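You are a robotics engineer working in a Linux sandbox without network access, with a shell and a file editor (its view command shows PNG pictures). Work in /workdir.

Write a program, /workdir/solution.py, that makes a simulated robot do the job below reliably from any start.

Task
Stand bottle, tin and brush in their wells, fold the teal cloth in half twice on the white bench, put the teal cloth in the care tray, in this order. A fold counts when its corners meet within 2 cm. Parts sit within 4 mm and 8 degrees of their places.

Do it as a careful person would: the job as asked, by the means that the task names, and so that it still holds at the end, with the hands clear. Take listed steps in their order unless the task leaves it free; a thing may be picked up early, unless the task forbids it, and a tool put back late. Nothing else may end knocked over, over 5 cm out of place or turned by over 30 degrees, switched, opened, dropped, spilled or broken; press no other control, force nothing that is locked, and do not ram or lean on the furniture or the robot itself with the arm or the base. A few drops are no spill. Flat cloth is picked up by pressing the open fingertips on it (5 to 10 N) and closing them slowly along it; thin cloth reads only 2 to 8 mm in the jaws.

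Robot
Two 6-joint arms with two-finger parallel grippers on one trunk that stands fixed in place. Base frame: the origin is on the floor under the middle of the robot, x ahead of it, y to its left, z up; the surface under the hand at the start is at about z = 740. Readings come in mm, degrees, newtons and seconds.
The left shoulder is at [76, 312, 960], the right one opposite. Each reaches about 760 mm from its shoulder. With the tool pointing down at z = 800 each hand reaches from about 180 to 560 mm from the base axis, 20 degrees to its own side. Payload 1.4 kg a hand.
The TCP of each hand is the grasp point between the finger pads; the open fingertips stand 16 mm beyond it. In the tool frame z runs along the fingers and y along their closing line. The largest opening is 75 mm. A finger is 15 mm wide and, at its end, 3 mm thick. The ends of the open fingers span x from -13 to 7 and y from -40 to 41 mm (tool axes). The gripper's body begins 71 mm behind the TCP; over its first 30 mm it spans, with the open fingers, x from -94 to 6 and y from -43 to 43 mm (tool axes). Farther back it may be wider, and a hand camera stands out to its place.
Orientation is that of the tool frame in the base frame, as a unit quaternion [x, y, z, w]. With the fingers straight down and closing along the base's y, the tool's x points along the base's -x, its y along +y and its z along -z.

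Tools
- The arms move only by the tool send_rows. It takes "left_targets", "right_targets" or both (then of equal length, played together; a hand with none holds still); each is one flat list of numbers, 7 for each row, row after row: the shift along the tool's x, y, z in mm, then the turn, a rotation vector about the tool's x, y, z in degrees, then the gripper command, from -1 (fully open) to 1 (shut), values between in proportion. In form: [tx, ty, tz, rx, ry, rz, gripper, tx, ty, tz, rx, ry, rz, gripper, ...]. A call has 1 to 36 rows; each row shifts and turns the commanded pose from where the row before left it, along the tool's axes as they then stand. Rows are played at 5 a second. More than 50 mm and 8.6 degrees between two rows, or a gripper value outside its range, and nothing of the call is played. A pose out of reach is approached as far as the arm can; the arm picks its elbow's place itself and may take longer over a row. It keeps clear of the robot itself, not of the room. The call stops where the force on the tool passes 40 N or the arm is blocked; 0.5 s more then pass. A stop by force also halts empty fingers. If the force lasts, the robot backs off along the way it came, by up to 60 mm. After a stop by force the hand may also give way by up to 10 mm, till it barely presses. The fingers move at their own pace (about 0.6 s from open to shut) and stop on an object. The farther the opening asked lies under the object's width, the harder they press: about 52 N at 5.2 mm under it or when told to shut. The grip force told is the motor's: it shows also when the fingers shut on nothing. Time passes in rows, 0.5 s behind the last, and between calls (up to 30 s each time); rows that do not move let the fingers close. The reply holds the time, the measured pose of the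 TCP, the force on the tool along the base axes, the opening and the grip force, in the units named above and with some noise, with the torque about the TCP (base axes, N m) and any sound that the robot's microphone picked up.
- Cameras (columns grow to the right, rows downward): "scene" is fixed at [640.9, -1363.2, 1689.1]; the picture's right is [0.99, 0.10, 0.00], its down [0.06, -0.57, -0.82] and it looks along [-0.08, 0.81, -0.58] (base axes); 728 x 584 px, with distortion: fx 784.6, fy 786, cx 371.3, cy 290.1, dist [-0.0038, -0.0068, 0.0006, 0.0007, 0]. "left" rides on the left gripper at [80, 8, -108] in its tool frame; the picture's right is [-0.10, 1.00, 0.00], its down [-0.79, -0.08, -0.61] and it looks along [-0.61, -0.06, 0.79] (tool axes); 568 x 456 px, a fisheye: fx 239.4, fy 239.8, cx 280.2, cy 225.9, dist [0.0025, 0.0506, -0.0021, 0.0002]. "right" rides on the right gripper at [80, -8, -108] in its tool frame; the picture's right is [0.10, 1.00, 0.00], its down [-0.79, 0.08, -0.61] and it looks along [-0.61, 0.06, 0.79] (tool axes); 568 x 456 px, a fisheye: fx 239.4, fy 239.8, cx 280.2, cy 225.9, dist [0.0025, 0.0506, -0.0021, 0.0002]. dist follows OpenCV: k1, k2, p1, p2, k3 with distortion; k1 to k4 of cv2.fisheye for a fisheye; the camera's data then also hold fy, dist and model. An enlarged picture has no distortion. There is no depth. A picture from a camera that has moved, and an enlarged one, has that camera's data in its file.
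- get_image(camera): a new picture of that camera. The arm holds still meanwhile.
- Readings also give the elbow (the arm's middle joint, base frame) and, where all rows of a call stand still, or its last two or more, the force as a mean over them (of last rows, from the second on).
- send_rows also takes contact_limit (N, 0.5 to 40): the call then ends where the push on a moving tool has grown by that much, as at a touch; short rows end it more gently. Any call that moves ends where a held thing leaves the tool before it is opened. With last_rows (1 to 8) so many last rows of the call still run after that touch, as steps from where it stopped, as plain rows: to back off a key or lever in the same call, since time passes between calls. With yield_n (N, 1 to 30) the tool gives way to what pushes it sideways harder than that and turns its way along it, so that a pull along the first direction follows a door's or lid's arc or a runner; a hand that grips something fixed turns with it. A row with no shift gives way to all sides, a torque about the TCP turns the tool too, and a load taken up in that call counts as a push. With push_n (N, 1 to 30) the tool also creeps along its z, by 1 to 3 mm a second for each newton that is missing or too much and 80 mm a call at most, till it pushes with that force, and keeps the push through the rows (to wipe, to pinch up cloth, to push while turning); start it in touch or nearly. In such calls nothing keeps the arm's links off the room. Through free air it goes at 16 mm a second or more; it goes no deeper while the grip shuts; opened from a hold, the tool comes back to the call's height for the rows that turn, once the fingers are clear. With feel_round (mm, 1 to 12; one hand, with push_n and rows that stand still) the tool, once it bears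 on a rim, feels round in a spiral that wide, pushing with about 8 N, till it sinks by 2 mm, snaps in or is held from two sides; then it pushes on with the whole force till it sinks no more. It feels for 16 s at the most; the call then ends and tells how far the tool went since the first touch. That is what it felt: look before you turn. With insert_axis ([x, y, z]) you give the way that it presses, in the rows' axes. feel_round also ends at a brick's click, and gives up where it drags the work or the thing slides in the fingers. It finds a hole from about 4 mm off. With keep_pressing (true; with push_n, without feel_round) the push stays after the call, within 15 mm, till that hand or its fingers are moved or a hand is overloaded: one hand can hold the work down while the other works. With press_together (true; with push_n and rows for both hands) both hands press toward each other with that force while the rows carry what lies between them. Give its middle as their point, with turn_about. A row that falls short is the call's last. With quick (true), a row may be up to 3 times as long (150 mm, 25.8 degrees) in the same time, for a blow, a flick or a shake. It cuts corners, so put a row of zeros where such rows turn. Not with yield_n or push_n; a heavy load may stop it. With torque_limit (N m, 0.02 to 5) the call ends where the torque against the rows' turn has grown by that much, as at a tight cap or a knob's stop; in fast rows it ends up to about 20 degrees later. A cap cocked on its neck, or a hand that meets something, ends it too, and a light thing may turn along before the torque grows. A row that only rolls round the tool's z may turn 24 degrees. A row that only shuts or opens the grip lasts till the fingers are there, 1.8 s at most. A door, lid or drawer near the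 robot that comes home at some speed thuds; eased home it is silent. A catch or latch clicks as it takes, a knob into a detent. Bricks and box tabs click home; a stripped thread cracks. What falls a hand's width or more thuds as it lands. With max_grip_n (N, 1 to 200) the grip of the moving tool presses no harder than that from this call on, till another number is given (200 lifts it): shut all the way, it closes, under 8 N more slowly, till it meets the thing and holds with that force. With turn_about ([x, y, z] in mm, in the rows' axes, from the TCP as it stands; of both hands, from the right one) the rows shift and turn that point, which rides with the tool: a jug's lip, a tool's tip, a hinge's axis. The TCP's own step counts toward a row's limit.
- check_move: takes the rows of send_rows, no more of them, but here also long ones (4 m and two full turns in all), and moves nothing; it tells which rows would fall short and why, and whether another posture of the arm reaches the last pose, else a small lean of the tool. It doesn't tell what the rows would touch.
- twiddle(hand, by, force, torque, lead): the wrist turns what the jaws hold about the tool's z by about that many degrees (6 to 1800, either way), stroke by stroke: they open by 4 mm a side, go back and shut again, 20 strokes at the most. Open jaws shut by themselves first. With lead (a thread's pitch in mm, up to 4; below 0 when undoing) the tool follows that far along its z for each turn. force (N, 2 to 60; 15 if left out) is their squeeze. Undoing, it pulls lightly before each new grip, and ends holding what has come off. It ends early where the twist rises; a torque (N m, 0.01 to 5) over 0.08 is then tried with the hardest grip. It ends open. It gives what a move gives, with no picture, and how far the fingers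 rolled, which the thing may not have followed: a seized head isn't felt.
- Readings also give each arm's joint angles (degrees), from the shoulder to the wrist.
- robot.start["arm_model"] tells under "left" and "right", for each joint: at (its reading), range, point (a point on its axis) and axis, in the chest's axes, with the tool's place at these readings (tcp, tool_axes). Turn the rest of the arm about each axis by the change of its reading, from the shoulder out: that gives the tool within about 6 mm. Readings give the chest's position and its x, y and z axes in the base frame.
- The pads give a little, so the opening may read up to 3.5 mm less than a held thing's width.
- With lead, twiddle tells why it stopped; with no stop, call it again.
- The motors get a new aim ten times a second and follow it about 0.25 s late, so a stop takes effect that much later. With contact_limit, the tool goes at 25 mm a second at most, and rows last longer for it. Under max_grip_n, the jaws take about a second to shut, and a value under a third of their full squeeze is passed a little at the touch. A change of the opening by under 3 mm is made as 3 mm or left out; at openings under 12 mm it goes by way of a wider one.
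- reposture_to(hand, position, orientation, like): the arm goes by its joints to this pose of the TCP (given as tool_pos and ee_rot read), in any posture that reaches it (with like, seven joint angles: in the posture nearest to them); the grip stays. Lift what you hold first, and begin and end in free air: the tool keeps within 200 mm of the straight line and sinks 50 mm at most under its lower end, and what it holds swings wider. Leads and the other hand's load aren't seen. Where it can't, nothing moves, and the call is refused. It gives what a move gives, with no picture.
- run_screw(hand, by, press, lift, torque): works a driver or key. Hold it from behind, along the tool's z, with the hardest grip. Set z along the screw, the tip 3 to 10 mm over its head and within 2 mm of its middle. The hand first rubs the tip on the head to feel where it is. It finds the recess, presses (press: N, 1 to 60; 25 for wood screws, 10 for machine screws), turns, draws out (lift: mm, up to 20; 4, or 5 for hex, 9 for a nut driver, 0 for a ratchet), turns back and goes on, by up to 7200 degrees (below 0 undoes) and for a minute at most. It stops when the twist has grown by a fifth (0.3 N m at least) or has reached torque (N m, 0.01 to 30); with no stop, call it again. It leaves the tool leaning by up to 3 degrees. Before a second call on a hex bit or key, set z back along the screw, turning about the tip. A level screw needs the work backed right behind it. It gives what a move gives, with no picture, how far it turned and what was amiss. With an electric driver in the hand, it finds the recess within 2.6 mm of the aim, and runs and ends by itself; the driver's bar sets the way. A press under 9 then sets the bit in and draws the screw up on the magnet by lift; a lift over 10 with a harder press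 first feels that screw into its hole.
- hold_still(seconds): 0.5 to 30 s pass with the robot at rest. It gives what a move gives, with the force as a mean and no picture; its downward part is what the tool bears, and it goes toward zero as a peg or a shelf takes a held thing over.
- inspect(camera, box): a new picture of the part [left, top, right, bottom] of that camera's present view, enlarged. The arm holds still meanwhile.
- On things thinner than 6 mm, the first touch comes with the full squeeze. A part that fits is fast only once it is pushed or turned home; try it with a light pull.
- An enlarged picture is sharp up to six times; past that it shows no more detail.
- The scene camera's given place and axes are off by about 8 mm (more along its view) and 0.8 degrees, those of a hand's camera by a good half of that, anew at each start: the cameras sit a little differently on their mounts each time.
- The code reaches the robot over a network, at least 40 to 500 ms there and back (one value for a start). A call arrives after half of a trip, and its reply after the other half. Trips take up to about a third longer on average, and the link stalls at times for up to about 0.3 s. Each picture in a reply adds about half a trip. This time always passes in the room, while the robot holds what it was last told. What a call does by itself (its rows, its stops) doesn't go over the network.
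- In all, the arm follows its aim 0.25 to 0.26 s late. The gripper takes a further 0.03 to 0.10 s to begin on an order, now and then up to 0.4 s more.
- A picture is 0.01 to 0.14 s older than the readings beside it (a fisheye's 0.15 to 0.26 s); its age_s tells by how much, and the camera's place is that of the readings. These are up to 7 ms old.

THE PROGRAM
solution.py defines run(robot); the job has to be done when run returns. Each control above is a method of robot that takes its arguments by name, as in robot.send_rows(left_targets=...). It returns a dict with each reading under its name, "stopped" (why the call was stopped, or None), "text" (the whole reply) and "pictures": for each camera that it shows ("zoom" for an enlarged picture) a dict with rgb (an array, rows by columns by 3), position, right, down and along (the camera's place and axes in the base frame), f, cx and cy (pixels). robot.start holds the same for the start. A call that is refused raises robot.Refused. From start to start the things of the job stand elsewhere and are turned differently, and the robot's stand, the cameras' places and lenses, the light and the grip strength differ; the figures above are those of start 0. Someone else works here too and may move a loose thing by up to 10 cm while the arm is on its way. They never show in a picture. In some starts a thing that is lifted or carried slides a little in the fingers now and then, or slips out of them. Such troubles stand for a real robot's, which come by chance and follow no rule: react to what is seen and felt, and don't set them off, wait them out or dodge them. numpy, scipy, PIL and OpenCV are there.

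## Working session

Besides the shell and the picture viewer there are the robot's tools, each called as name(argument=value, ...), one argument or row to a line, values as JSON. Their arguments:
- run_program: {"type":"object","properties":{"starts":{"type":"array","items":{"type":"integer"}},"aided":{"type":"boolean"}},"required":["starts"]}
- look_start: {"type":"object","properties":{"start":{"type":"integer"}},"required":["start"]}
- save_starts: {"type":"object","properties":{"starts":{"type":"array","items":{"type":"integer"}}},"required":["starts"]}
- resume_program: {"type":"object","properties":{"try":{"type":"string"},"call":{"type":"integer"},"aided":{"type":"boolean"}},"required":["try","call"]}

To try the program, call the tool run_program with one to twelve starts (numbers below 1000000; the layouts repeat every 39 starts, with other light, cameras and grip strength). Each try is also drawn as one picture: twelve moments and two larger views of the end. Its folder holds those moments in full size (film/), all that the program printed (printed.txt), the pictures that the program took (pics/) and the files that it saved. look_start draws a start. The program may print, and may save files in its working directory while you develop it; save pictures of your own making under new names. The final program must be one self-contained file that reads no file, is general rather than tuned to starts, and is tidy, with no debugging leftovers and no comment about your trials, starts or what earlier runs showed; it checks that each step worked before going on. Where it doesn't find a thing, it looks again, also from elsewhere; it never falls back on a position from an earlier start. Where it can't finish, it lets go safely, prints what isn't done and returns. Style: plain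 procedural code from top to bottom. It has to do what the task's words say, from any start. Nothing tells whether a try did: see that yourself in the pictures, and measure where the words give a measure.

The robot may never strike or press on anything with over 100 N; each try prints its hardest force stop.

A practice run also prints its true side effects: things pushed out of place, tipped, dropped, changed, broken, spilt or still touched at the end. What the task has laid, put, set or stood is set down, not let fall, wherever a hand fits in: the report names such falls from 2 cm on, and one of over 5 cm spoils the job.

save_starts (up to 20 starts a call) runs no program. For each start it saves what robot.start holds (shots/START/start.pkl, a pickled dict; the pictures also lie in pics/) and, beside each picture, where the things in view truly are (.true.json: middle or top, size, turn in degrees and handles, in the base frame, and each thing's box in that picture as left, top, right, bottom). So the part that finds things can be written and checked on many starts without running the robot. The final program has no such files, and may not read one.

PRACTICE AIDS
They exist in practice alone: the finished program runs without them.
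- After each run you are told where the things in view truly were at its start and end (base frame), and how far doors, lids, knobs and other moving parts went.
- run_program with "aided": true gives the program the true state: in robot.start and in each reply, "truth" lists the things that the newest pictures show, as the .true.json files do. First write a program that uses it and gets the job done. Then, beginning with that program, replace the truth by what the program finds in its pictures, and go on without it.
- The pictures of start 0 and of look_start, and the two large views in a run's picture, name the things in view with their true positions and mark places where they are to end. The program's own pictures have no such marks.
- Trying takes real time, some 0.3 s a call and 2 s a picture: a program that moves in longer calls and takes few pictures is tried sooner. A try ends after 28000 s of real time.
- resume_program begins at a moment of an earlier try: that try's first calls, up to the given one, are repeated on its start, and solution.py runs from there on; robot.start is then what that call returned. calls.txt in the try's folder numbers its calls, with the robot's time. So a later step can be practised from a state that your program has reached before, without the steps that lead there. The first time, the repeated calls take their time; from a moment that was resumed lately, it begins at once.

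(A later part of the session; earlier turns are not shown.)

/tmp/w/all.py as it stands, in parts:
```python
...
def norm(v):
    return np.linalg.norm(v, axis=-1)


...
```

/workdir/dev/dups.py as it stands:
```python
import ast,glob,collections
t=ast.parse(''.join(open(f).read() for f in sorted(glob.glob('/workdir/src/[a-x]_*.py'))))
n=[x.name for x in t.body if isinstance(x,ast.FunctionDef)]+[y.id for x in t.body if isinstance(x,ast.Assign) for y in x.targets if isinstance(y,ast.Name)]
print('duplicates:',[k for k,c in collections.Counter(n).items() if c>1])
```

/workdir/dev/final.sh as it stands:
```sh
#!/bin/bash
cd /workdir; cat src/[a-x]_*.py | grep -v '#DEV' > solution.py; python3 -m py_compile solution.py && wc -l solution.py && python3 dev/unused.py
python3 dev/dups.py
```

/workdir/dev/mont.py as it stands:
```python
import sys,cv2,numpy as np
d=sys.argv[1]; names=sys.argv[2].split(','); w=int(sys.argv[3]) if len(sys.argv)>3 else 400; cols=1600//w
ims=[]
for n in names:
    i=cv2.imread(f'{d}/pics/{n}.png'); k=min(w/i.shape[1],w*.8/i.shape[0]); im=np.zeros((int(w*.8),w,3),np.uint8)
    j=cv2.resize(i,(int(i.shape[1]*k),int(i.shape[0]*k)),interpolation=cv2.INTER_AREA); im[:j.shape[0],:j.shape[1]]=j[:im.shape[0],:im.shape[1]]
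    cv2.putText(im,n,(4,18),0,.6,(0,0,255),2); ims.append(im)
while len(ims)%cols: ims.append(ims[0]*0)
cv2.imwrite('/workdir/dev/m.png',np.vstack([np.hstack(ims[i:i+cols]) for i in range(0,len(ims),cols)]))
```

run_program(
  starts=[3015,3016,3008,3012],
  aided=true,
)

```text
start 3015: the program ran to its end; ended at 332 s after 296 calls; force stops 0; side effects: none; picture: runs/096_start3015/film.png
truly, at the start (base frame, mm): polish bottle middle [594.0, 247.0, 797.0], turned 59.0 degrees; wax tin middle [290.0, 280.0, 756.0], turned -3.0 degrees; upholstery brush middle [503.0, 270.0, 758.0], turned -4.0 degrees; teal cloth middle [472.0, -47.0, 741.0], its own corners [[282.0, 116.0, 741.0], [311.0, -226.0, 741.0], [652.0, -204.0, 741.0], [623.0, 138.0, 741.0]], 100% lying open; white bench top [545.0, -65.0, 740.0], turned -90.0 degrees; care tray top [361.0, -375.0, 744.0], turned -90.0 degrees; care tray middle [395.0, -375.0, 752.0], turned -90.0 degrees
truly, at the end (base frame, mm): polish bottle middle [504.0, -294.0, 801.0], turned -24.0 degrees; wax tin middle [504.0, -351.0, 760.0], turned -7.0 degrees; upholstery brush middle [502.0, -433.0, 762.0], turned -90.0 degrees; teal cloth middle [472.0, -47.0, 741.0], its own corners [[282.0, 116.0, 741.0], [311.0, -226.0, 741.0], [652.0, -204.0, 741.0], [623.0, 138.0, 741.0]], 100% lying open; white bench top [545.0, -65.0, 740.0], turned -90.0 degrees; care tray top [361.0, -375.0, 744.0], turned -90.0 degrees; care tray middle [395.0, -375.0, 752.0], turned -90.0 degrees
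The tin has slipped out of the fingers.
The tin is not in its well yet.
Not done: fold the cloth in half; fold it in half again; put it in the tray

start 3016: the program ran to its end; ended at 436 s after 270 calls; force stops 0; side effects: none; picture: runs/096_start3016/film.png
truly, at the start (base frame, mm): polish bottle middle [408.0, 389.0, 797.0], turned 58.0 degrees; wax tin middle [569.0, 365.0, 756.0], turned 34.0 degrees; upholstery brush middle [701.0, 131.0, 758.0], turned 0.0 degrees; teal cloth middle [433.0, -13.0, 741.0], its own corners [[236.0, 141.0, 741.0], [281.0, -200.0, 741.0], [621.0, -161.0, 741.0], [575.0, 180.0, 741.0]], 100% lying open; white bench top [545.0, -15.0, 740.0], turned -90.0 degrees; care tray top [361.0, -325.0, 744.0], turned -90.0 degrees; care tray middle [395.0, -325.0, 752.0], turned -90.0 degrees
truly, at the end (base frame, mm): polish bottle middle [505.0, -244.0, 801.0], turned -35.0 degrees; wax tin middle [505.0, -302.0, 760.0], turned 2.0 degrees; upholstery brush middle [504.0, -385.0, 762.0], turned -90.0 degrees; teal cloth middle [433.0, -13.0, 741.0], its own corners [[236.0, 141.0, 741.0], [281.0, -200.0, 741.0], [621.0, -161.0, 741.0], [575.0, 180.0, 741.0]], 100% lying open; white bench top [545.0, -15.0, 740.0], turned -90.0 degrees; care tray top [361.0, -325.0, 744.0], turned -90.0 degrees; care tray middle [395.0, -325.0, 752.0], turned -90.0 degrees
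Not done: fold the cloth in half; fold it in half again; put it in the tray

start 3008: the program ran to its end; ended at 379 s after 291 calls; force stops 0; side effects: none; picture: runs/096_start3008/film.png
truly, at the start (base frame, mm): polish bottle middle [652.0, 180.0, 797.0], turned -18.0 degrees; wax tin middle [407.0, 175.0, 756.0], turned 32.0 degrees; upholstery brush middle [372.0, 318.0, 758.0], turned -107.0 degrees; teal cloth middle [554.0, -48.0, 741.0], its own corners [[378.0, 130.0, 741.0], [379.0, -213.0, 741.0], [721.0, -219.0, 741.0], [720.0, 124.0, 741.0]], 100% lying open; white bench top [645.0, -65.0, 740.0], turned -90.0 degrees; care tray top [461.0, -375.0, 744.0], turned -90.0 degrees; care tray middle [495.0, -375.0, 752.0], turned -90.0 degrees
truly, at the end (base frame, mm): polish bottle middle [605.0, -294.0, 801.0], turned -75.0 degrees; wax tin middle [603.0, -352.0, 760.0], turned 37.0 degrees; upholstery brush middle [605.0, -435.0, 762.0], turned -90.0 degrees; teal cloth middle [554.0, -48.0, 741.0], its own corners [[378.0, 130.0, 741.0], [379.0, -213.0, 741.0], [721.0, -219.0, 741.0], [720.0, 124.0, 741.0]], 100% lying open; white bench top [645.0, -65.0, 740.0], turned -90.0 degrees; care tray top [461.0, -375.0, 744.0], turned -90.0 degrees; care tray middle [495.0, -375.0, 752.0], turned -90.0 degrees
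The bottle has slipped out of the fingers.
The bottle is not in its well yet.
Not done: fold the cloth in half; fold it in half again; put it in the tray

start 3012: the program ran to its end; ended at 366 s after 270 calls; force stops 0; side effects: none; picture: runs/096_start3012/film.png
truly, at the start (base frame, mm): polish bottle middle [583.0, 402.0, 797.0], turned 16.0 degrees; wax tin middle [348.0, 379.0, 756.0], turned -12.0 degrees; upholstery brush middle [430.0, 552.0, 758.0], turned 23.0 degrees; teal cloth middle [472.0, 139.0, 741.0], its own corners [[297.0, 318.0, 741.0], [297.0, -25.0, 741.0], [638.0, -33.0, 741.0], [639.0, 311.0, 741.0]], 100% lying open; white bench top [595.0, 135.0, 740.0], turned -90.0 degrees; care tray top [411.0, -175.0, 744.0], turned -90.0 degrees; care tray middle [445.0, -175.0, 752.0], turned -90.0 degrees
truly, at the end (base frame, mm): polish bottle middle [556.0, -93.0, 801.0], turned -51.0 degrees; wax tin middle [555.0, -152.0, 760.0], turned -46.0 degrees; upholstery brush middle [555.0, -233.0, 762.0], turned 90.0 degrees; teal cloth middle [472.0, 139.0, 741.0], its own corners [[297.0, 317.0, 741.0], [298.0, -26.0, 741.0], [638.0, -33.0, 741.0], [639.0, 311.0, 741.0]], 100% lying open; white bench top [595.0, 135.0, 740.0], turned -90.0 degrees; care tray top [411.0, -175.0, 744.0], turned -90.0 degrees; care tray middle [445.0, -175.0, 752.0], turned -90.0 degrees
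Not done: fold the cloth in half; fold it in half again; put it in the tray
```

```bash
cd /workdir && dev/final.sh && cp solution.py dev/final_v4.py && diff dev/final_v3.py solution.py; grep -n "DEV\|truth\|open(\|log(" solution.py; grep -n "print(" solution.py
```

```text
2240 solution.py
longest 161
{'errors': 9, 'last': 4, 'sightings': 6, 'tips': 3, 'things': 24, 'seated': 4, 'missed': 3, 'aim': 22, 'grip': 10, 'scene_error': 2, 'scene_view': 5, 'tray': 31, 'corners': 26, 'outline': 3, 'clouds': 3, 'cloth_view': 3, 'work': 3, 'to do': 5}
duplicates: []
1179a1180,1181
> # The share of the brush's length and width that the ends of its bristles take up.
> BRISTLE_SPREAD = 0.9
1328,1329c1330,1333
<     mask = np.zeros(cam['rgb'].shape[:2], np.uint8)
<     uv = project(cam, (thing_points(name) * [1.06, 1.06, 1.02] - 0.5 * UP) @ pose[1].T + pose[0])
---
>     mask, points = np.zeros(cam['rgb'].shape[:2], np.uint8), thing_points(name)
>     if name == 'brush':
>         points[points[:, 2] == 0] *= BRISTLE_SPREAD
>     uv = project(cam, (points * [1.06, 1.06, 1.02] - 0.5 * UP) @ pose[1].T + pose[0])
1348,1349c1352,1353
< def fit_well(cam, name, hidden, guess, span):
<     """The pose of a well within span of guess, from the light ridge of its rim, and the share of the rim that agrees."""
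---
> def fit_well(cam, name, hidden, span=9.0):
>     """The pose of a well within span of its place, from the light ridge of its rim, and the share of the rim that agrees."""
1359c1363
<     shifts = np.concatenate([level_grid(guess - well[0] + z * UP, (span, span), 0.6).reshape(-1, 1, 3) for z in (-2.0, 0.0, 2.0)])
---
>     shifts = np.concatenate([level_grid(z * UP, (span, span), 0.6).reshape(-1, 1, 3) for z in (-2.0, 0.0, 2.0)])
1377c1381
<     for _ in range(5 if span > 5 else 2):
---
>     for _ in range(5):
1509a1514
>         print(f'The fingers got no proper hold of the {name}.')
1559a1565
>         print(f'The {name} has slipped out of the fingers.')
1624,1628c1630,1640
< def seen_well(robot, side, name, held, guess, span):
<     """The pose of the well under a held thing with the picture that shows it; None where it is not there."""
<     cam = zoom_on(robot, side, np.r_[around(guess, 36, 20), points_at(name, (guess, well_of(name)[1]))[::3]], 9.0)
<     well, agree = fit_well(cam, name, covers(cam, name, onto(where(side), held)), guess, span)
<     return (standing(well[0], heading(well[1][:, 0])) if agree > 0.6 else None), cam
---
> def seen_well(robot, side, name, held):
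>     """The pose of the well under a held thing, from higher up where the thing hides too much of it; None where it is not there."""
>     for rise in (0, 14):
>         if rise:
>             nudge(robot, {side: rise * UP}, step=7.0)
>             wait(robot, [side])
>         cam = zoom_on(robot, side, np.r_[around(well_of(name)[0], 36, 20), points_at(name, well_of(name))[::3]], 9.0)
>         well, agree = fit_well(cam, name, covers(cam, name, onto(where(side), held)))
>         if agree > 0.6:
>             return standing(well[0], heading(well[1][:, 0]))
>     return None
1640c1652
<         well = seen_well(robot, side, name, held, well_of(name)[0], 9.0)[0] if there else None
---
>         well = seen_well(robot, side, name, held) if there else None
1690a1703
>             print(f'The {name} is not in its well yet.')
2178a2192,2193
>         if attempts[folds]:
>             print(f'Trying again to {S["to do"][folds]}.')
1354:    light = np.log(cv2.GaussianBlur(colours(cam).mean(2), (0, 0), 0.8) + 0.03)
1798:    light = np.log(cv2.GaussianBlur(sample(colours(cam)[..., 1], uv), (0, 0), 1.0) + 0.02)
1514:        print(f'The fingers got no proper hold of the {name}.')
1565:        print(f'The {name} has slipped out of the fingers.')
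1703:            print(f'The {name} is not in its well yet.')
2193:            print(f'Trying again to {S["to do"][folds]}.')
2238:        print('Had to stop early:', repr(trouble))
2240:    print('Not done: ' + '; '.join(S['to do']) if S['to do'] else 'The job is done.')
```

run_program(
  starts=[3023,3024,3025,3026,3027,3028,3029,3030,3031,3032,3033,3034],
)

```text
start 3023: the program ran to its end; ended at 442 s after 376 calls; force stops 0; side effects: none; picture: runs/097_start3023/film.png
truly, at the start (base frame, mm): polish bottle middle [772.0, 242.0, 797.0], turned 103.0 degrees; wax tin middle [569.0, 413.0, 756.0], turned 44.0 degrees; upholstery brush middle [495.0, 292.0, 758.0], turned 69.0 degrees; teal cloth middle [529.0, 42.0, 741.0], its own corners [[342.0, 208.0, 741.0], [366.0, -135.0, 741.0], [707.0, -117.0, 741.0], [683.0, 225.0, 741.0]], 100% lying open; white bench top [645.0, 35.0, 740.0], turned -90.0 degrees; care tray top [461.0, -275.0, 744.0], turned -90.0 degrees; care tray middle [495.0, -275.0, 752.0], turned -90.0 degrees
truly, at the end (base frame, mm): polish bottle middle [606.0, -194.0, 801.0], turned 48.0 degrees; wax tin middle [606.0, -252.0, 760.0], turned 21.0 degrees; upholstery brush middle [607.0, -334.0, 762.0], turned 90.0 degrees; teal cloth middle [449.0, -282.0, 750.0], its own corners [[527.0, -197.0, 746.0], [529.0, -198.0, 747.0], [528.0, -203.0, 751.0], [519.0, -196.0, 745.0]], 27% lying open; white bench top [645.0, 35.0, 740.0], turned -90.0 degrees; care tray top [461.0, -275.0, 744.0], turned -90.0 degrees; care tray middle [495.0, -275.0, 752.0], turned -90.0 degrees
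The job is done.

start 3024: the program ran to its end; ended at 488 s after 389 calls; force stops 0; side effects: none; picture: runs/097_start3024/film.png
truly, at the start (base frame, mm): polish bottle middle [577.0, 257.0, 797.0], turned 112.0 degrees; wax tin middle [477.0, 225.0, 756.0], turned 60.0 degrees; upholstery brush middle [390.0, 304.0, 758.0], turned 172.0 degrees; teal cloth middle [516.0, -1.0, 741.0], its own corners [[321.0, 155.0, 741.0], [362.0, -186.0, 741.0], [702.0, -151.0, 741.0], [661.0, 190.0, 741.0]], 100% lying open; white bench top [645.0, -15.0, 740.0], turned -90.0 degrees; care tray top [461.0, -325.0, 744.0], turned -90.0 degrees; care tray middle [495.0, -325.0, 752.0], turned -90.0 degrees
truly, at the end (base frame, mm): polish bottle middle [605.0, -244.0, 801.0], turned 36.0 degrees; wax tin middle [605.0, -302.0, 760.0], turned 54.0 degrees; upholstery brush middle [606.0, -385.0, 762.0], turned -90.0 degrees; teal cloth middle [448.0, -329.0, 750.0], its own corners [[533.0, -251.0, 746.0], [526.0, -247.0, 747.0], [528.0, -253.0, 750.0], [530.0, -250.0, 745.0]], 27% lying open; white bench top [645.0, -15.0, 740.0], turned -90.0 degrees; care tray top [461.0, -325.0, 744.0], turned -90.0 degrees; care tray middle [495.0, -325.0, 752.0], turned -90.0 degrees
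The job is done.

start 3025: the program ran to its end; ended at 455 s after 381 calls; force stops 0; side effects: none; picture: runs/097_start3025/film.png
truly, at the start (base frame, mm): polish bottle middle [565.0, 404.0, 797.0], turned 11.0 degrees; wax tin middle [473.0, 426.0, 756.0], turned -64.0 degrees; upholstery brush middle [325.0, 354.0, 758.0], turned -99.0 degrees; teal cloth middle [490.0, 110.0, 741.0], its own corners [[335.0, 307.0, 741.0], [298.0, -35.0, 741.0], [636.0, -79.0, 741.0], [674.0, 262.0, 741.0]], 100% lying open; white bench top [545.0, 85.0, 740.0], turned -90.0 degrees; care tray top [361.0, -225.0, 744.0], turned -90.0 degrees; care tray middle [395.0, -225.0, 752.0], turned -90.0 degrees
truly, at the end (base frame, mm): polish bottle middle [506.0, -143.0, 801.0], turned -60.0 degrees; wax tin middle [504.0, -201.0, 760.0], turned -88.0 degrees; upholstery brush middle [505.0, -283.0, 762.0], turned -91.0 degrees; teal cloth middle [357.0, -223.0, 750.0], its own corners [[444.0, -147.0, 746.0], [442.0, -146.0, 748.0], [445.0, -154.0, 751.0], [440.0, -146.0, 745.0]], 26% lying open; white bench top [545.0, 85.0, 740.0], turned -90.0 degrees; care tray top [361.0, -225.0, 744.0], turned -90.0 degrees; care tray middle [395.0, -225.0, 752.0], turned -90.0 degrees
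The job is done.

start 3026: the program ran to its end; ended at 433 s after 377 calls; force stops 0; side effects: none; picture: runs/097_start3026/film.png
truly, at the start (base frame, mm): polish bottle middle [605.0, 286.0, 797.0], turned -81.0 degrees; wax tin middle [478.0, 248.0, 756.0], turned 78.0 degrees; upholstery brush middle [364.0, 285.0, 758.0], turned -42.0 degrees; teal cloth middle [464.0, -17.0, 741.0], its own corners [[286.0, 159.0, 741.0], [291.0, -184.0, 741.0], [633.0, -186.0, 741.0], [628.0, 157.0, 741.0]], 100% lying open; white bench top [545.0, -15.0, 740.0], turned -90.0 degrees; care tray top [361.0, -325.0, 744.0], turned -90.0 degrees; care tray middle [395.0, -325.0, 752.0], turned -90.0 degrees
truly, at the end (base frame, mm): polish bottle middle [506.0, -244.0, 801.0], turned -145.0 degrees; wax tin middle [506.0, -302.0, 760.0], turned 60.0 degrees; upholstery brush middle [504.0, -384.0, 762.0], turned -90.0 degrees; teal cloth middle [356.0, -334.0, 750.0], its own corners [[437.0, -255.0, 746.0], [432.0, -250.0, 746.0], [436.0, -255.0, 750.0], [431.0, -252.0, 745.0]], 26% lying open; white bench top [545.0, -15.0, 740.0], turned -90.0 degrees; care tray top [361.0, -325.0, 744.0], turned -90.0 degrees; care tray middle [395.0, -325.0, 752.0], turned -90.0 degrees
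The job is done.

start 3027: the program ran to its end; ended at 430 s after 374 calls; force stops 0; side effects: none; picture: runs/097_start3027/film.png
truly, at the start (base frame, mm): polish bottle middle [373.0, 366.0, 797.0], turned 113.0 degrees; wax tin middle [374.0, 463.0, 756.0], turned 133.0 degrees; upholstery brush middle [501.0, 413.0, 758.0], turned -51.0 degrees; teal cloth middle [525.0, 142.0, 741.0], its own corners [[353.0, 324.0, 741.0], [347.0, -20.0, 741.0], [688.0, -32.0, 741.0], [695.0, 311.0, 741.0]], 100% lying open; white bench top [645.0, 135.0, 740.0], turned -90.0 degrees; care tray top [461.0, -175.0, 744.0], turned -90.0 degrees; care tray middle [495.0, -175.0, 752.0], turned -90.0 degrees
truly, at the end (base frame, mm): polish bottle middle [604.0, -94.0, 801.0], turned 43.0 degrees; wax tin middle [606.0, -152.0, 760.0], turned 68.0 degrees; upholstery brush middle [605.0, -235.0, 762.0], turned -90.0 degrees; teal cloth middle [446.0, -181.0, 749.0], its own corners [[529.0, -98.0, 746.0], [526.0, -100.0, 748.0], [524.0, -102.0, 751.0], [522.0, -97.0, 745.0]], 26% lying open; white bench top [645.0, 135.0, 740.0], turned -90.0 degrees; care tray top [460.0, -175.0, 744.0], turned -90.0 degrees; care tray middle [494.0, -175.0, 752.0], turned -90.0 degrees
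The job is done.

start 3028: the program ran to its end; ended at 446 s after 375 calls; force stops 0; side effects: none; picture: runs/097_start3028/film.png
truly, at the start (base frame, mm): polish bottle middle [579.0, 240.0, 797.0], turned -172.0 degrees; wax tin middle [443.0, 270.0, 756.0], turned 71.0 degrees; upholstery brush middle [481.0, 412.0, 758.0], turned -48.0 degrees; teal cloth middle [421.0, -23.0, 741.0], its own corners [[231.0, 140.0, 741.0], [260.0, -202.0, 741.0], [601.0, -180.0, 741.0], [572.0, 162.0, 741.0]], 100% lying open; white bench top [545.0, -15.0, 740.0], turned -90.0 degrees; care tray top [361.0, -325.0, 744.0], turned -90.0 degrees; care tray middle [395.0, -325.0, 752.0], turned -90.0 degrees
truly, at the end (base frame, mm): polish bottle middle [506.0, -244.0, 801.0], turned 121.0 degrees; wax tin middle [506.0, -302.0, 760.0], turned 61.0 degrees; upholstery brush middle [507.0, -383.0, 762.0], turned -90.0 degrees; teal cloth middle [354.0, -334.0, 749.0], its own corners [[432.0, -250.0, 746.0], [437.0, -251.0, 746.0], [436.0, -257.0, 752.0], [426.0, -249.0, 745.0]], 26% lying open; white bench top [545.0, -15.0, 740.0], turned -90.0 degrees; care tray top [361.0, -325.0, 744.0], turned -90.0 degrees; care tray middle [395.0, -325.0, 752.0], turned -90.0 degrees
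The job is done.

start 3029: the program ran to its end; ended at 561 s after 427 calls; force stops 0; side effects: none; picture: runs/097_start3029/film.png
truly, at the start (base frame, mm): polish bottle middle [686.0, 290.0, 797.0], turned -56.0 degrees; wax tin middle [449.0, 472.0, 756.0], turned -9.0 degrees; upholstery brush middle [568.0, 287.0, 758.0], turned -114.0 degrees; teal cloth middle [582.0, 48.0, 741.0], its own corners [[391.0, 210.0, 741.0], [422.0, -132.0, 741.0], [763.0, -108.0, 741.0], [732.0, 234.0, 741.0]], 100% lying open; white bench top [695.0, 35.0, 740.0], turned -90.0 degrees; care tray top [511.0, -275.0, 744.0], turned -90.0 degrees; care tray middle [545.0, -275.0, 752.0], turned -90.0 degrees
truly, at the end (base frame, mm): polish bottle middle [653.0, -195.0, 801.0], turned -122.0 degrees; wax tin middle [655.0, -253.0, 760.0], turned -54.0 degrees; upholstery brush middle [654.0, -335.0, 762.0], turned -90.0 degrees; teal cloth middle [503.0, -283.0, 749.0], its own corners [[579.0, -196.0, 746.0], [584.0, -198.0, 745.0], [586.0, -208.0, 753.0], [570.0, -196.0, 745.0]], 27% lying open; white bench top [695.0, 35.0, 740.0], turned -90.0 degrees; care tray top [510.0, -276.0, 744.0], turned -90.0 degrees
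The brush has slipped out of the fingers.
The brush is not in its well yet.
The job is done.

start 3030: the program ran to its end; ended at 455 s after 378 calls; force stops 0; side effects: none; picture: runs/097_start3030/film.png
truly, at the start (base frame, mm): polish bottle middle [471.0, 283.0, 797.0], turned 39.0 degrees; wax tin middle [617.0, 320.0, 756.0], turned 163.0 degrees; upholstery brush middle [381.0, 302.0, 758.0], turned 52.0 degrees; teal cloth middle [436.0, 32.0, 741.0], its own corners [[232.0, 177.0, 741.0], [293.0, -161.0, 741.0], [630.0, -107.0, 741.0], [569.0, 230.0, 741.0]], 100% lying open; white bench top [545.0, -15.0, 740.0], turned -90.0 degrees; care tray top [361.0, -325.0, 744.0], turned -90.0 degrees; care tray middle [395.0, -325.0, 752.0], turned -90.0 degrees
truly, at the end (base frame, mm): polish bottle middle [504.0, -243.0, 801.0], turned -29.0 degrees; wax tin middle [505.0, -302.0, 760.0], turned 153.0 degrees; upholstery brush middle [505.0, -381.0, 762.0], turned -90.0 degrees; teal cloth middle [355.0, -328.0, 750.0], its own corners [[438.0, -249.0, 746.0], [433.0, -246.0, 747.0], [436.0, -252.0, 751.0], [431.0, -247.0, 745.0]], 26% lying open; white bench top [545.0, -15.0, 740.0], turned -90.0 degrees; care tray top [361.0, -325.0, 744.0], turned -90.0 degrees; care tray middle [395.0, -325.0, 752.0], turned -90.0 degrees
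The job is done.

start 3031: the program ran to its end; ended at 596 s after 381 calls; force stops 0; side effects: none; picture: runs/097_start3031/film.png
truly, at the start (base frame, mm): polish bottle middle [346.0, 192.0, 797.0], turned 123.0 degrees; wax tin middle [283.0, 331.0, 756.0], turned 102.0 degrees; upholstery brush middle [698.0, 212.0, 758.0], turned -43.0 degrees; teal cloth middle [493.0, -50.0, 741.0], its own corners [[306.0, 116.0, 741.0], [330.0, -227.0, 741.0], [671.0, -210.0, 741.0], [647.0, 133.0, 741.0]], 100% lying open; white bench top [595.0, -65.0, 740.0], turned -90.0 degrees; care tray top [411.0, -375.0, 744.0], turned -90.0 degrees; care tray middle [445.0, -375.0, 752.0], turned -90.0 degrees
truly, at the end (base frame, mm): polish bottle middle [554.0, -293.0, 801.0], turned 64.0 degrees; wax tin middle [556.0, -351.0, 760.0], turned 79.0 degrees; upholstery brush middle [555.0, -434.0, 762.0], turned 90.0 degrees; teal cloth middle [403.0, -378.0, 749.0], its own corners [[487.0, -296.0, 746.0], [482.0, -294.0, 747.0], [483.0, -303.0, 751.0], [479.0, -295.0, 745.0]], 26% lying open; white bench top [595.0, -65.0, 740.0], turned -90.0 degrees; care tray top [411.0, -375.0, 744.0], turned -90.0 degrees; care tray middle [445.0, -375.0, 752.0], turned -90.0 degrees
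The job is done.

start 3032: the program ran to its end; ended at 525 s after 375 calls; force stops 0; side effects: none; picture: runs/097_start3032/film.png
truly, at the start (base frame, mm): polish bottle middle [638.0, 326.0, 797.0], turned -21.0 degrees; wax tin middle [434.0, 273.0, 756.0], turned 40.0 degrees; upholstery brush middle [474.0, 435.0, 758.0], turned -43.0 degrees; teal cloth middle [434.0, 27.0, 741.0], its own corners [[249.0, 196.0, 741.0], [269.0, -147.0, 741.0], [610.0, -134.0, 741.0], [590.0, 208.0, 741.0]], 100% lying open; white bench top [595.0, 35.0, 740.0], turned -90.0 degrees; care tray top [411.0, -275.0, 744.0], turned -90.0 degrees; care tray middle [445.0, -275.0, 752.0], turned -90.0 degrees
truly, at the end (base frame, mm): polish bottle middle [556.0, -194.0, 801.0], turned -98.0 degrees; wax tin middle [554.0, -252.0, 760.0], turned 30.0 degrees; upholstery brush middle [556.0, -334.0, 762.0], turned 90.0 degrees; teal cloth middle [400.0, -281.0, 749.0], its own corners [[482.0, -201.0, 746.0], [480.0, -197.0, 747.0], [483.0, -205.0, 753.0], [476.0, -198.0, 745.0]], 27% lying open; white bench top [595.0, 35.0, 740.0], turned -90.0 degrees; care tray top [411.0, -275.0, 744.0], turned -90.0 degrees; care tray middle [445.0, -275.0, 752.0], turned -90.0 degrees
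The job is done.

start 3033: the program ran to its end; ended at 549 s after 430 calls; force stops 0; side effects: none; picture: runs/097_start3033/film.png
truly, at the start (base frame, mm): polish bottle middle [655.0, 358.0, 797.0], turned 3.0 degrees; wax tin middle [499.0, 308.0, 756.0], turned 168.0 degrees; upholstery brush middle [344.0, 345.0, 758.0], turned 17.0 degrees; teal cloth middle [517.0, 44.0, 741.0], its own corners [[337.0, 218.0, 741.0], [346.0, -125.0, 741.0], [688.0, -123.0, 741.0], [679.0, 220.0, 741.0]], 100% lying open; white bench top [595.0, 35.0, 740.0], turned -90.0 degrees; care tray top [411.0, -275.0, 744.0], turned -90.0 degrees; care tray middle [445.0, -275.0, 752.0], turned -90.0 degrees
truly, at the end (base frame, mm): polish bottle middle [556.0, -194.0, 801.0], turned -69.0 degrees; wax tin middle [555.0, -253.0, 760.0], turned 169.0 degrees; upholstery brush middle [555.0, -332.0, 762.0], turned -90.0 degrees; teal cloth middle [401.0, -279.0, 749.0], its own corners [[485.0, -197.0, 746.0], [482.0, -197.0, 748.0], [482.0, -204.0, 751.0], [477.0, -195.0, 745.0]], 27% lying open; white bench top [595.0, 35.0, 740.0], turned -90.0 degrees; care tray top [411.0, -275.0, 744.0], turned -90.0 degrees; care tray middle [445.0, -275.0, 752.0], turned -90.0 degrees
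The bottle has slipped out of the fingers.
The bottle is not in its well yet.
The tin has slipped out of the fingers.
The tin is not in its well yet.
The job is done.

start 3034: the program ran to its end; ended at 533 s after 363 calls; force stops 0; side effects: none; picture: runs/097_start3034/film.png
truly, at the start (base frame, mm): polish bottle middle [504.0, 446.0, 797.0], turned -155.0 degrees; wax tin middle [378.0, 519.0, 756.0], turned 102.0 degrees; upholstery brush middle [320.0, 422.0, 758.0], turned -87.0 degrees; teal cloth middle [465.0, 178.0, 741.0], its own corners [[260.0, 322.0, 741.0], [323.0, -16.0, 741.0], [660.0, 40.0, 741.0], [597.0, 378.0, 741.0]], 100% lying open; white bench top [545.0, 135.0, 740.0], turned -90.0 degrees; care tray top [361.0, -175.0, 744.0], turned -90.0 degrees; care tray middle [395.0, -175.0, 752.0], turned -90.0 degrees
truly, at the end (base frame, mm): polish bottle middle [506.0, -94.0, 801.0], turned 131.0 degrees; wax tin middle [505.0, -152.0, 760.0], turned 52.0 degrees; upholstery brush middle [504.0, -234.0, 762.0], turned -90.0 degrees; teal cloth middle [350.0, -181.0, 749.0], its own corners [[432.0, -97.0, 746.0], [432.0, -98.0, 748.0], [431.0, -104.0, 754.0], [424.0, -96.0, 745.0]], 27% lying open; white bench top [545.0, 135.0, 740.0], turned -90.0 degrees; care tray top [361.0, -175.0, 744.0], turned -90.0 degrees; care tray middle [395.0, -175.0, 752.0], turned -90.0 degrees
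The job is done.
```

```bash
cd /workdir && cat > dev/check.py <<'E'
import numpy as np
W=np.array([[110,81.5],[110,23.5],[110,-58.5]])
def check(R):
    for k,(b,t,r,tr,c) in R.items():
        o=np.linalg.norm(np.array([b,t,r])-tr-W,axis=1); c=np.array(c,float); D=np.linalg.norm(c[:,None]-c[None],axis=2)
        print(k,'parts',o.round(1),'corners max',D.max().round(1),'pair',np.unravel_index(D.argmax(),D.shape)[0],np.unravel_index(D.argmax(),D.shape)[1],'OK' if o.max()<=4 and D.max()<=20 else 'FAIL')
E
python3 - <<'E'
import sys; sys.path.insert(0,'/workdir/dev')
from check import check
check({3023:([606,-194],[606,-252],[607,-334],[495,-275],[[527,-197,746],[529,-198,747],[528,-203,751],[519,-196,745]]),
3024:([605,-244],[605,-302],[606,-385],[495,-325],[[533,-251,746],[526,-247,747],[528,-253,750],[530,-250,745]]),
3025:([506,-143],[504,-201],[505,-283],[395,-225],[[444,-147,746],[442,-146,748],[445,-154,751],[440,-146,745]]),
3026:([506,-244],[506,-302],[504,-384],[395,-325],[[437,-255,746],[432,-250,746],[436,-255,750],[431,-252,745]]),
3027:([604,-94],[606,-152],[605,-235],[494,-175],[[529,-98,746],[526,-100,748],[524,-102,751],[522,-97,745]]),
3028:([506,-244],[506,-302],[507,-383],[395,-325],[[432,-250,746],[437,-251,746],[436,-257,752],[426,-249,745]]),
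3029:([653,-195],[655,-253],[654,-335],[544,-276],[[579,-196,746],[584,-198,745],[586,-208,753],[570,-196,745]]),
3030:([504,-243],[505,-302],[505,-381],[395,-325],[[438,-249,746],[433,-246,747],[436,-252,751],[431,-247,745]]),
3031:([554,-293],[556,-351],[555,-434],[445,-375],[[487,-296,746],[482,-294,747],[483,-303,751],[479,-295,745]]),
3032:([556,-194],[554,-252],[556,-334],[445,-275],[[482,-201,746],[480,-197,747],[483,-205,753],[476,-198,745]]),
3033:([556,-194],[555,-253],[555,-332],[445,-275],[[485,-197,746],[482,-197,748],[482,-204,751],[477,-195,745]]),
3034:([506,-94],[505,-152],[504,-234],[395,-175],[[432,-97,746],[432,-98,748],[431,-104,754],[424,-96,745]])})
E
ls runs/097_start3029/pics | grep png | tail -24 | tr '\n' ' '; python3 dev/mont.py runs/097_start3029 $(ls runs/097_start3029/pics | grep png | tail -20 | sed 's/.png//' | paste -sd,) 400; python3 dev/a23.py 093; python3 dev/a23.py 090
```

```text
3023 parts [1.1 1.1 2.1] corners max 12.9 pair 2 3 OK
3024 parts [0.5 0.5 1.8] corners max 8.1 pair 0 1 OK
3025 parts [1.1 1.1 0.5] corners max 11.2 pair 2 3 OK
3026 parts [1.1 1.1 1.1] corners max 7.7 pair 2 3 OK
3027 parts [0.5 2.1 1.8] corners max 8.1 pair 0 2 OK
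3028 parts [1.1 1.1 2.1] corners max 14.6 pair 2 3 OK
3029 parts [1.1 1.1 0.5] corners max 21.5 pair 2 3 FAIL
3030 parts [1.1 0.5 2.5] corners max 9.3 pair 2 3 OK
3031 parts [1.1 1.1 0.5] corners max 10.8 pair 2 3 OK
3032 parts [1.1 1.1 1.1] corners max 12.7 pair 2 3 OK
3033 parts [1.1 1.5 1.5] corners max 11.9 pair 2 3 OK
3034 parts [1.1 0.5 1.1] corners max 13.9 pair 2 3 OK
340_zoom.png 343_scene.png 344_zoom.png 360_scene.png 361_zoom.png 365_zoom.png 366_left.png 367_right.png 381_zoom.png 383_left.png 384_right.png 402_scene.png 403_zoom.png 407_zoom.png 408_left.png 419_zoom.png 422_left.png 443_scene.png 444_zoom.png 446_zoom.png 451_zoom.png 452_right.png 467_scene.png 468_zoom.png start3003 S592/0/0 P(2.9,12.5,2.1),(3.4,9.0,2.4) T36/26 F1 c0-c3[6,-3,9] c1-c2[-3,3,12] S402/0/0 P(6.0,24.9,4.7) L97/4.7 F2 [[9,-3],[4,6],[5,-2]] max 13 R0 p 10  S204/0/0 P(4.1,20.2,3.1) END [[8,-2],[5,0],[5,-7]] max 13 INTRAY [-89.9 -93.5] [ 84.4 105.8] -1
start3004 S553/0/0 P(2.8,12.5,2.0),(2.2,39.0,1.9) T36/26 F1 c0-c3[9,-6,8] c1-c2[-6,2,14] S197/0/0 P(6.0,23.4,4.7) L89/4.6 F2 [[12,-4],[8,2],[10,-9]] max 18 R0 p 0 0 S175/0/0 P(3.2,51.8,3.1) END [[11,-2],[7,1],[9,-10]] max 17 INTRAY [-93.6 -95.9] [80.2 83.4] -2
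start3005 S589/0/0 P(3.1,8.1,2.2),(2.9,12.5,2.1) T36/26 F1 c0-c3[-2,-3,15] c1-c2[-5,5,12] S394/0/0 P(4.6,50.8,4.4) L90/4.2 F2 [[4,-1],[-2,4],[1,-2]] max 16 R0 p 0 0 S207/0/0 P(4.2,18.0,3.1) END [[4,-1],[1,0],[2,-5]] max 15 INTRAY [ -99.  -102.7] [79.3 88.6] -6
start3006 S542/0/0 P(3.3,8.2,2.3),(3.0,7.4,2.1) T36/26 F1 c0-c3[8,-5,8] c1-c2[-3,3,11] S224/0/0 P(5.9,24.6,4.6) L91/4.4 F2 [[10,-4],[7,-2],[9,-11]] max 17 R9 p 0 0 S104/0/0 P(4.0,19.6,3.0) END [[10,-3],[8,-3],[11,-11]] max 18 INTRAY [-92.3 -94.7] [80.4 88.6] -4
start3007 S541/0/0 P(2.7,12.4,1.9),(3.0,5.7,2.1) T36/26 F1 c0-c3[4,-5,9] c1-c2[-4,3,12] S234/0/0 P(4.8,50.2,4.6) L94/4.4 F2 [[7,-4],[2,-1],[3,-10]] max 15 R10 p 0 0 S212/0/0 P(3.4,49.4,3.2) END [[6,-2],[3,0],[4,-9]] max 14 INTRAY [-87.3 -95.8] [ 83.5 106.5] -4
start3008 ! in row 4 (left hand): the held thing left the tool; the com ! in row 5 (right hand): the held thing left the tool; the co S607/0/0 P(2.7,15.5,2.0),(3.0,10.4,2.1) T36/26 F1 c0-c3[7,-4,10] c1-c2[-4,4,12] S319/0/0 P(6.1,26.7,4.8) L93/4.8 F2 [[10,0],[11,2],[13,-3]] max 15 R0 p 20  S198/0/0 P(3.8,42.6,3.4) END [[10,-2],[12,-4],[13,-7]] max 16 INTRAY [-100.4 -101.1] [74.9 90.4] -4
start3009 S547/0/0 P(2.2,52.2,2.1),(3.2,10.3,2.3) T36/26 F1 c0-c3[4,-5,9] c1-c2[-4,5,13] S214/0/0 P(5.0,52.0,4.8) L92/4.7 F2 [[6,-3],[3,2],[3,-4]] max 7 R0 p 5 - S158/0/0 P(4.0,52.1,3.9) END [[6,-2],[4,-1],[4,-6]] max 9 INTRAY [-99.  -98.6] [77.6 80.6] -2
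start3010 S553/0/0 P(2.0,60.2,2.1),(2.9,6.8,2.0) T36/26 F1 c0-c3[3,-4,10] c1-c2[-5,4,12] S411/0/0 P(4.3,60.0,4.5) L91/4.5 F2 [[6,-3],[12,3],[12,-5]] max 14 R0 p 5 - S192/0/0 P(3.8,21.7,2.9) END [[5,-1],[12,-1],[13,-8]] max 16 INTRAY [ -98.4 -102.4] [80.9 89.5] -7
start2999 S568/0/0 P(2.7,8.0,1.9),(2.7,14.5,2.0) T36/26 F1 c0-c3[4,-6,10] c1-c2[-2,3,11] S188/0/0 P(6.1,28.6,4.9) L88/4.7 F2 [[7,-3],[4,-2],[2,-9]] max 12 R0 p 0 0 S169/0/0 P(3.6,53.0,3.5) END [[7,-3],[5,-3],[3,-9]] max 12 INTRAY [-94.3 -90.8] [79.4 99.3] -2
start3000 S628/0/0 P(2.6,10.7,1.9),(2.9,10.2,2.1) T36/26 F1 c0-c3[6,-5,9] c1-c2[-3,3,11] S340/0/0 P(4.8,55.1,4.8) L99/4.8 F2 [[9,-3],[5,3],[6,-4]] max 10 R11 p 20  S207/0/0 P(4.3,20.3,3.3) END [[9,-4],[6,-2],[6,-7]] max 11 INTRAY [-102.7  -94.3] [ 71.5 106.8] 1
start3001 S575/0/0 P(2.9,5.7,2.0),(2.6,14.4,1.9) T36/26 F1 c0-c3[4,-3,10] c1-c2[-2,5,11] S292/0/0 P(6.1,28.7,4.9) L88/4.7 F2 [[7,-1],[5,0],[3,-6]] max 10 R0 p 0 0 S180/0/0 P(3.8,58.1,3.9) END [[6,-1],[5,-3],[4,-7]] max 9 INTRAY [-98.8 -99.3] [75.9 96.7] -4
start3002 S576/0/0 P(3.0,10.3,2.1),(3.0,8.9,2.1) T36/26 F1 c0-c3[6,-6,9] c1-c2[-4,1,11] S229/0/0 P(6.3,20.9,4.8) L99/4.4 F2 [[9,-4],[6,2],[10,-7]] max 14 R98 p 5 - S203/0/0 P(4.1,14.8,3.0) END [[8,-2],[6,0],[9,-8]] max 13 INTRAY [ -96.7 -100.3] [80.8 91.9] -6
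start39
start1055
start42
start1097
start46
start2003
start59 ! in row 3 (right hand): the held thing left the tool; the co
start2010
start1041
start1003
start1044
start76
```

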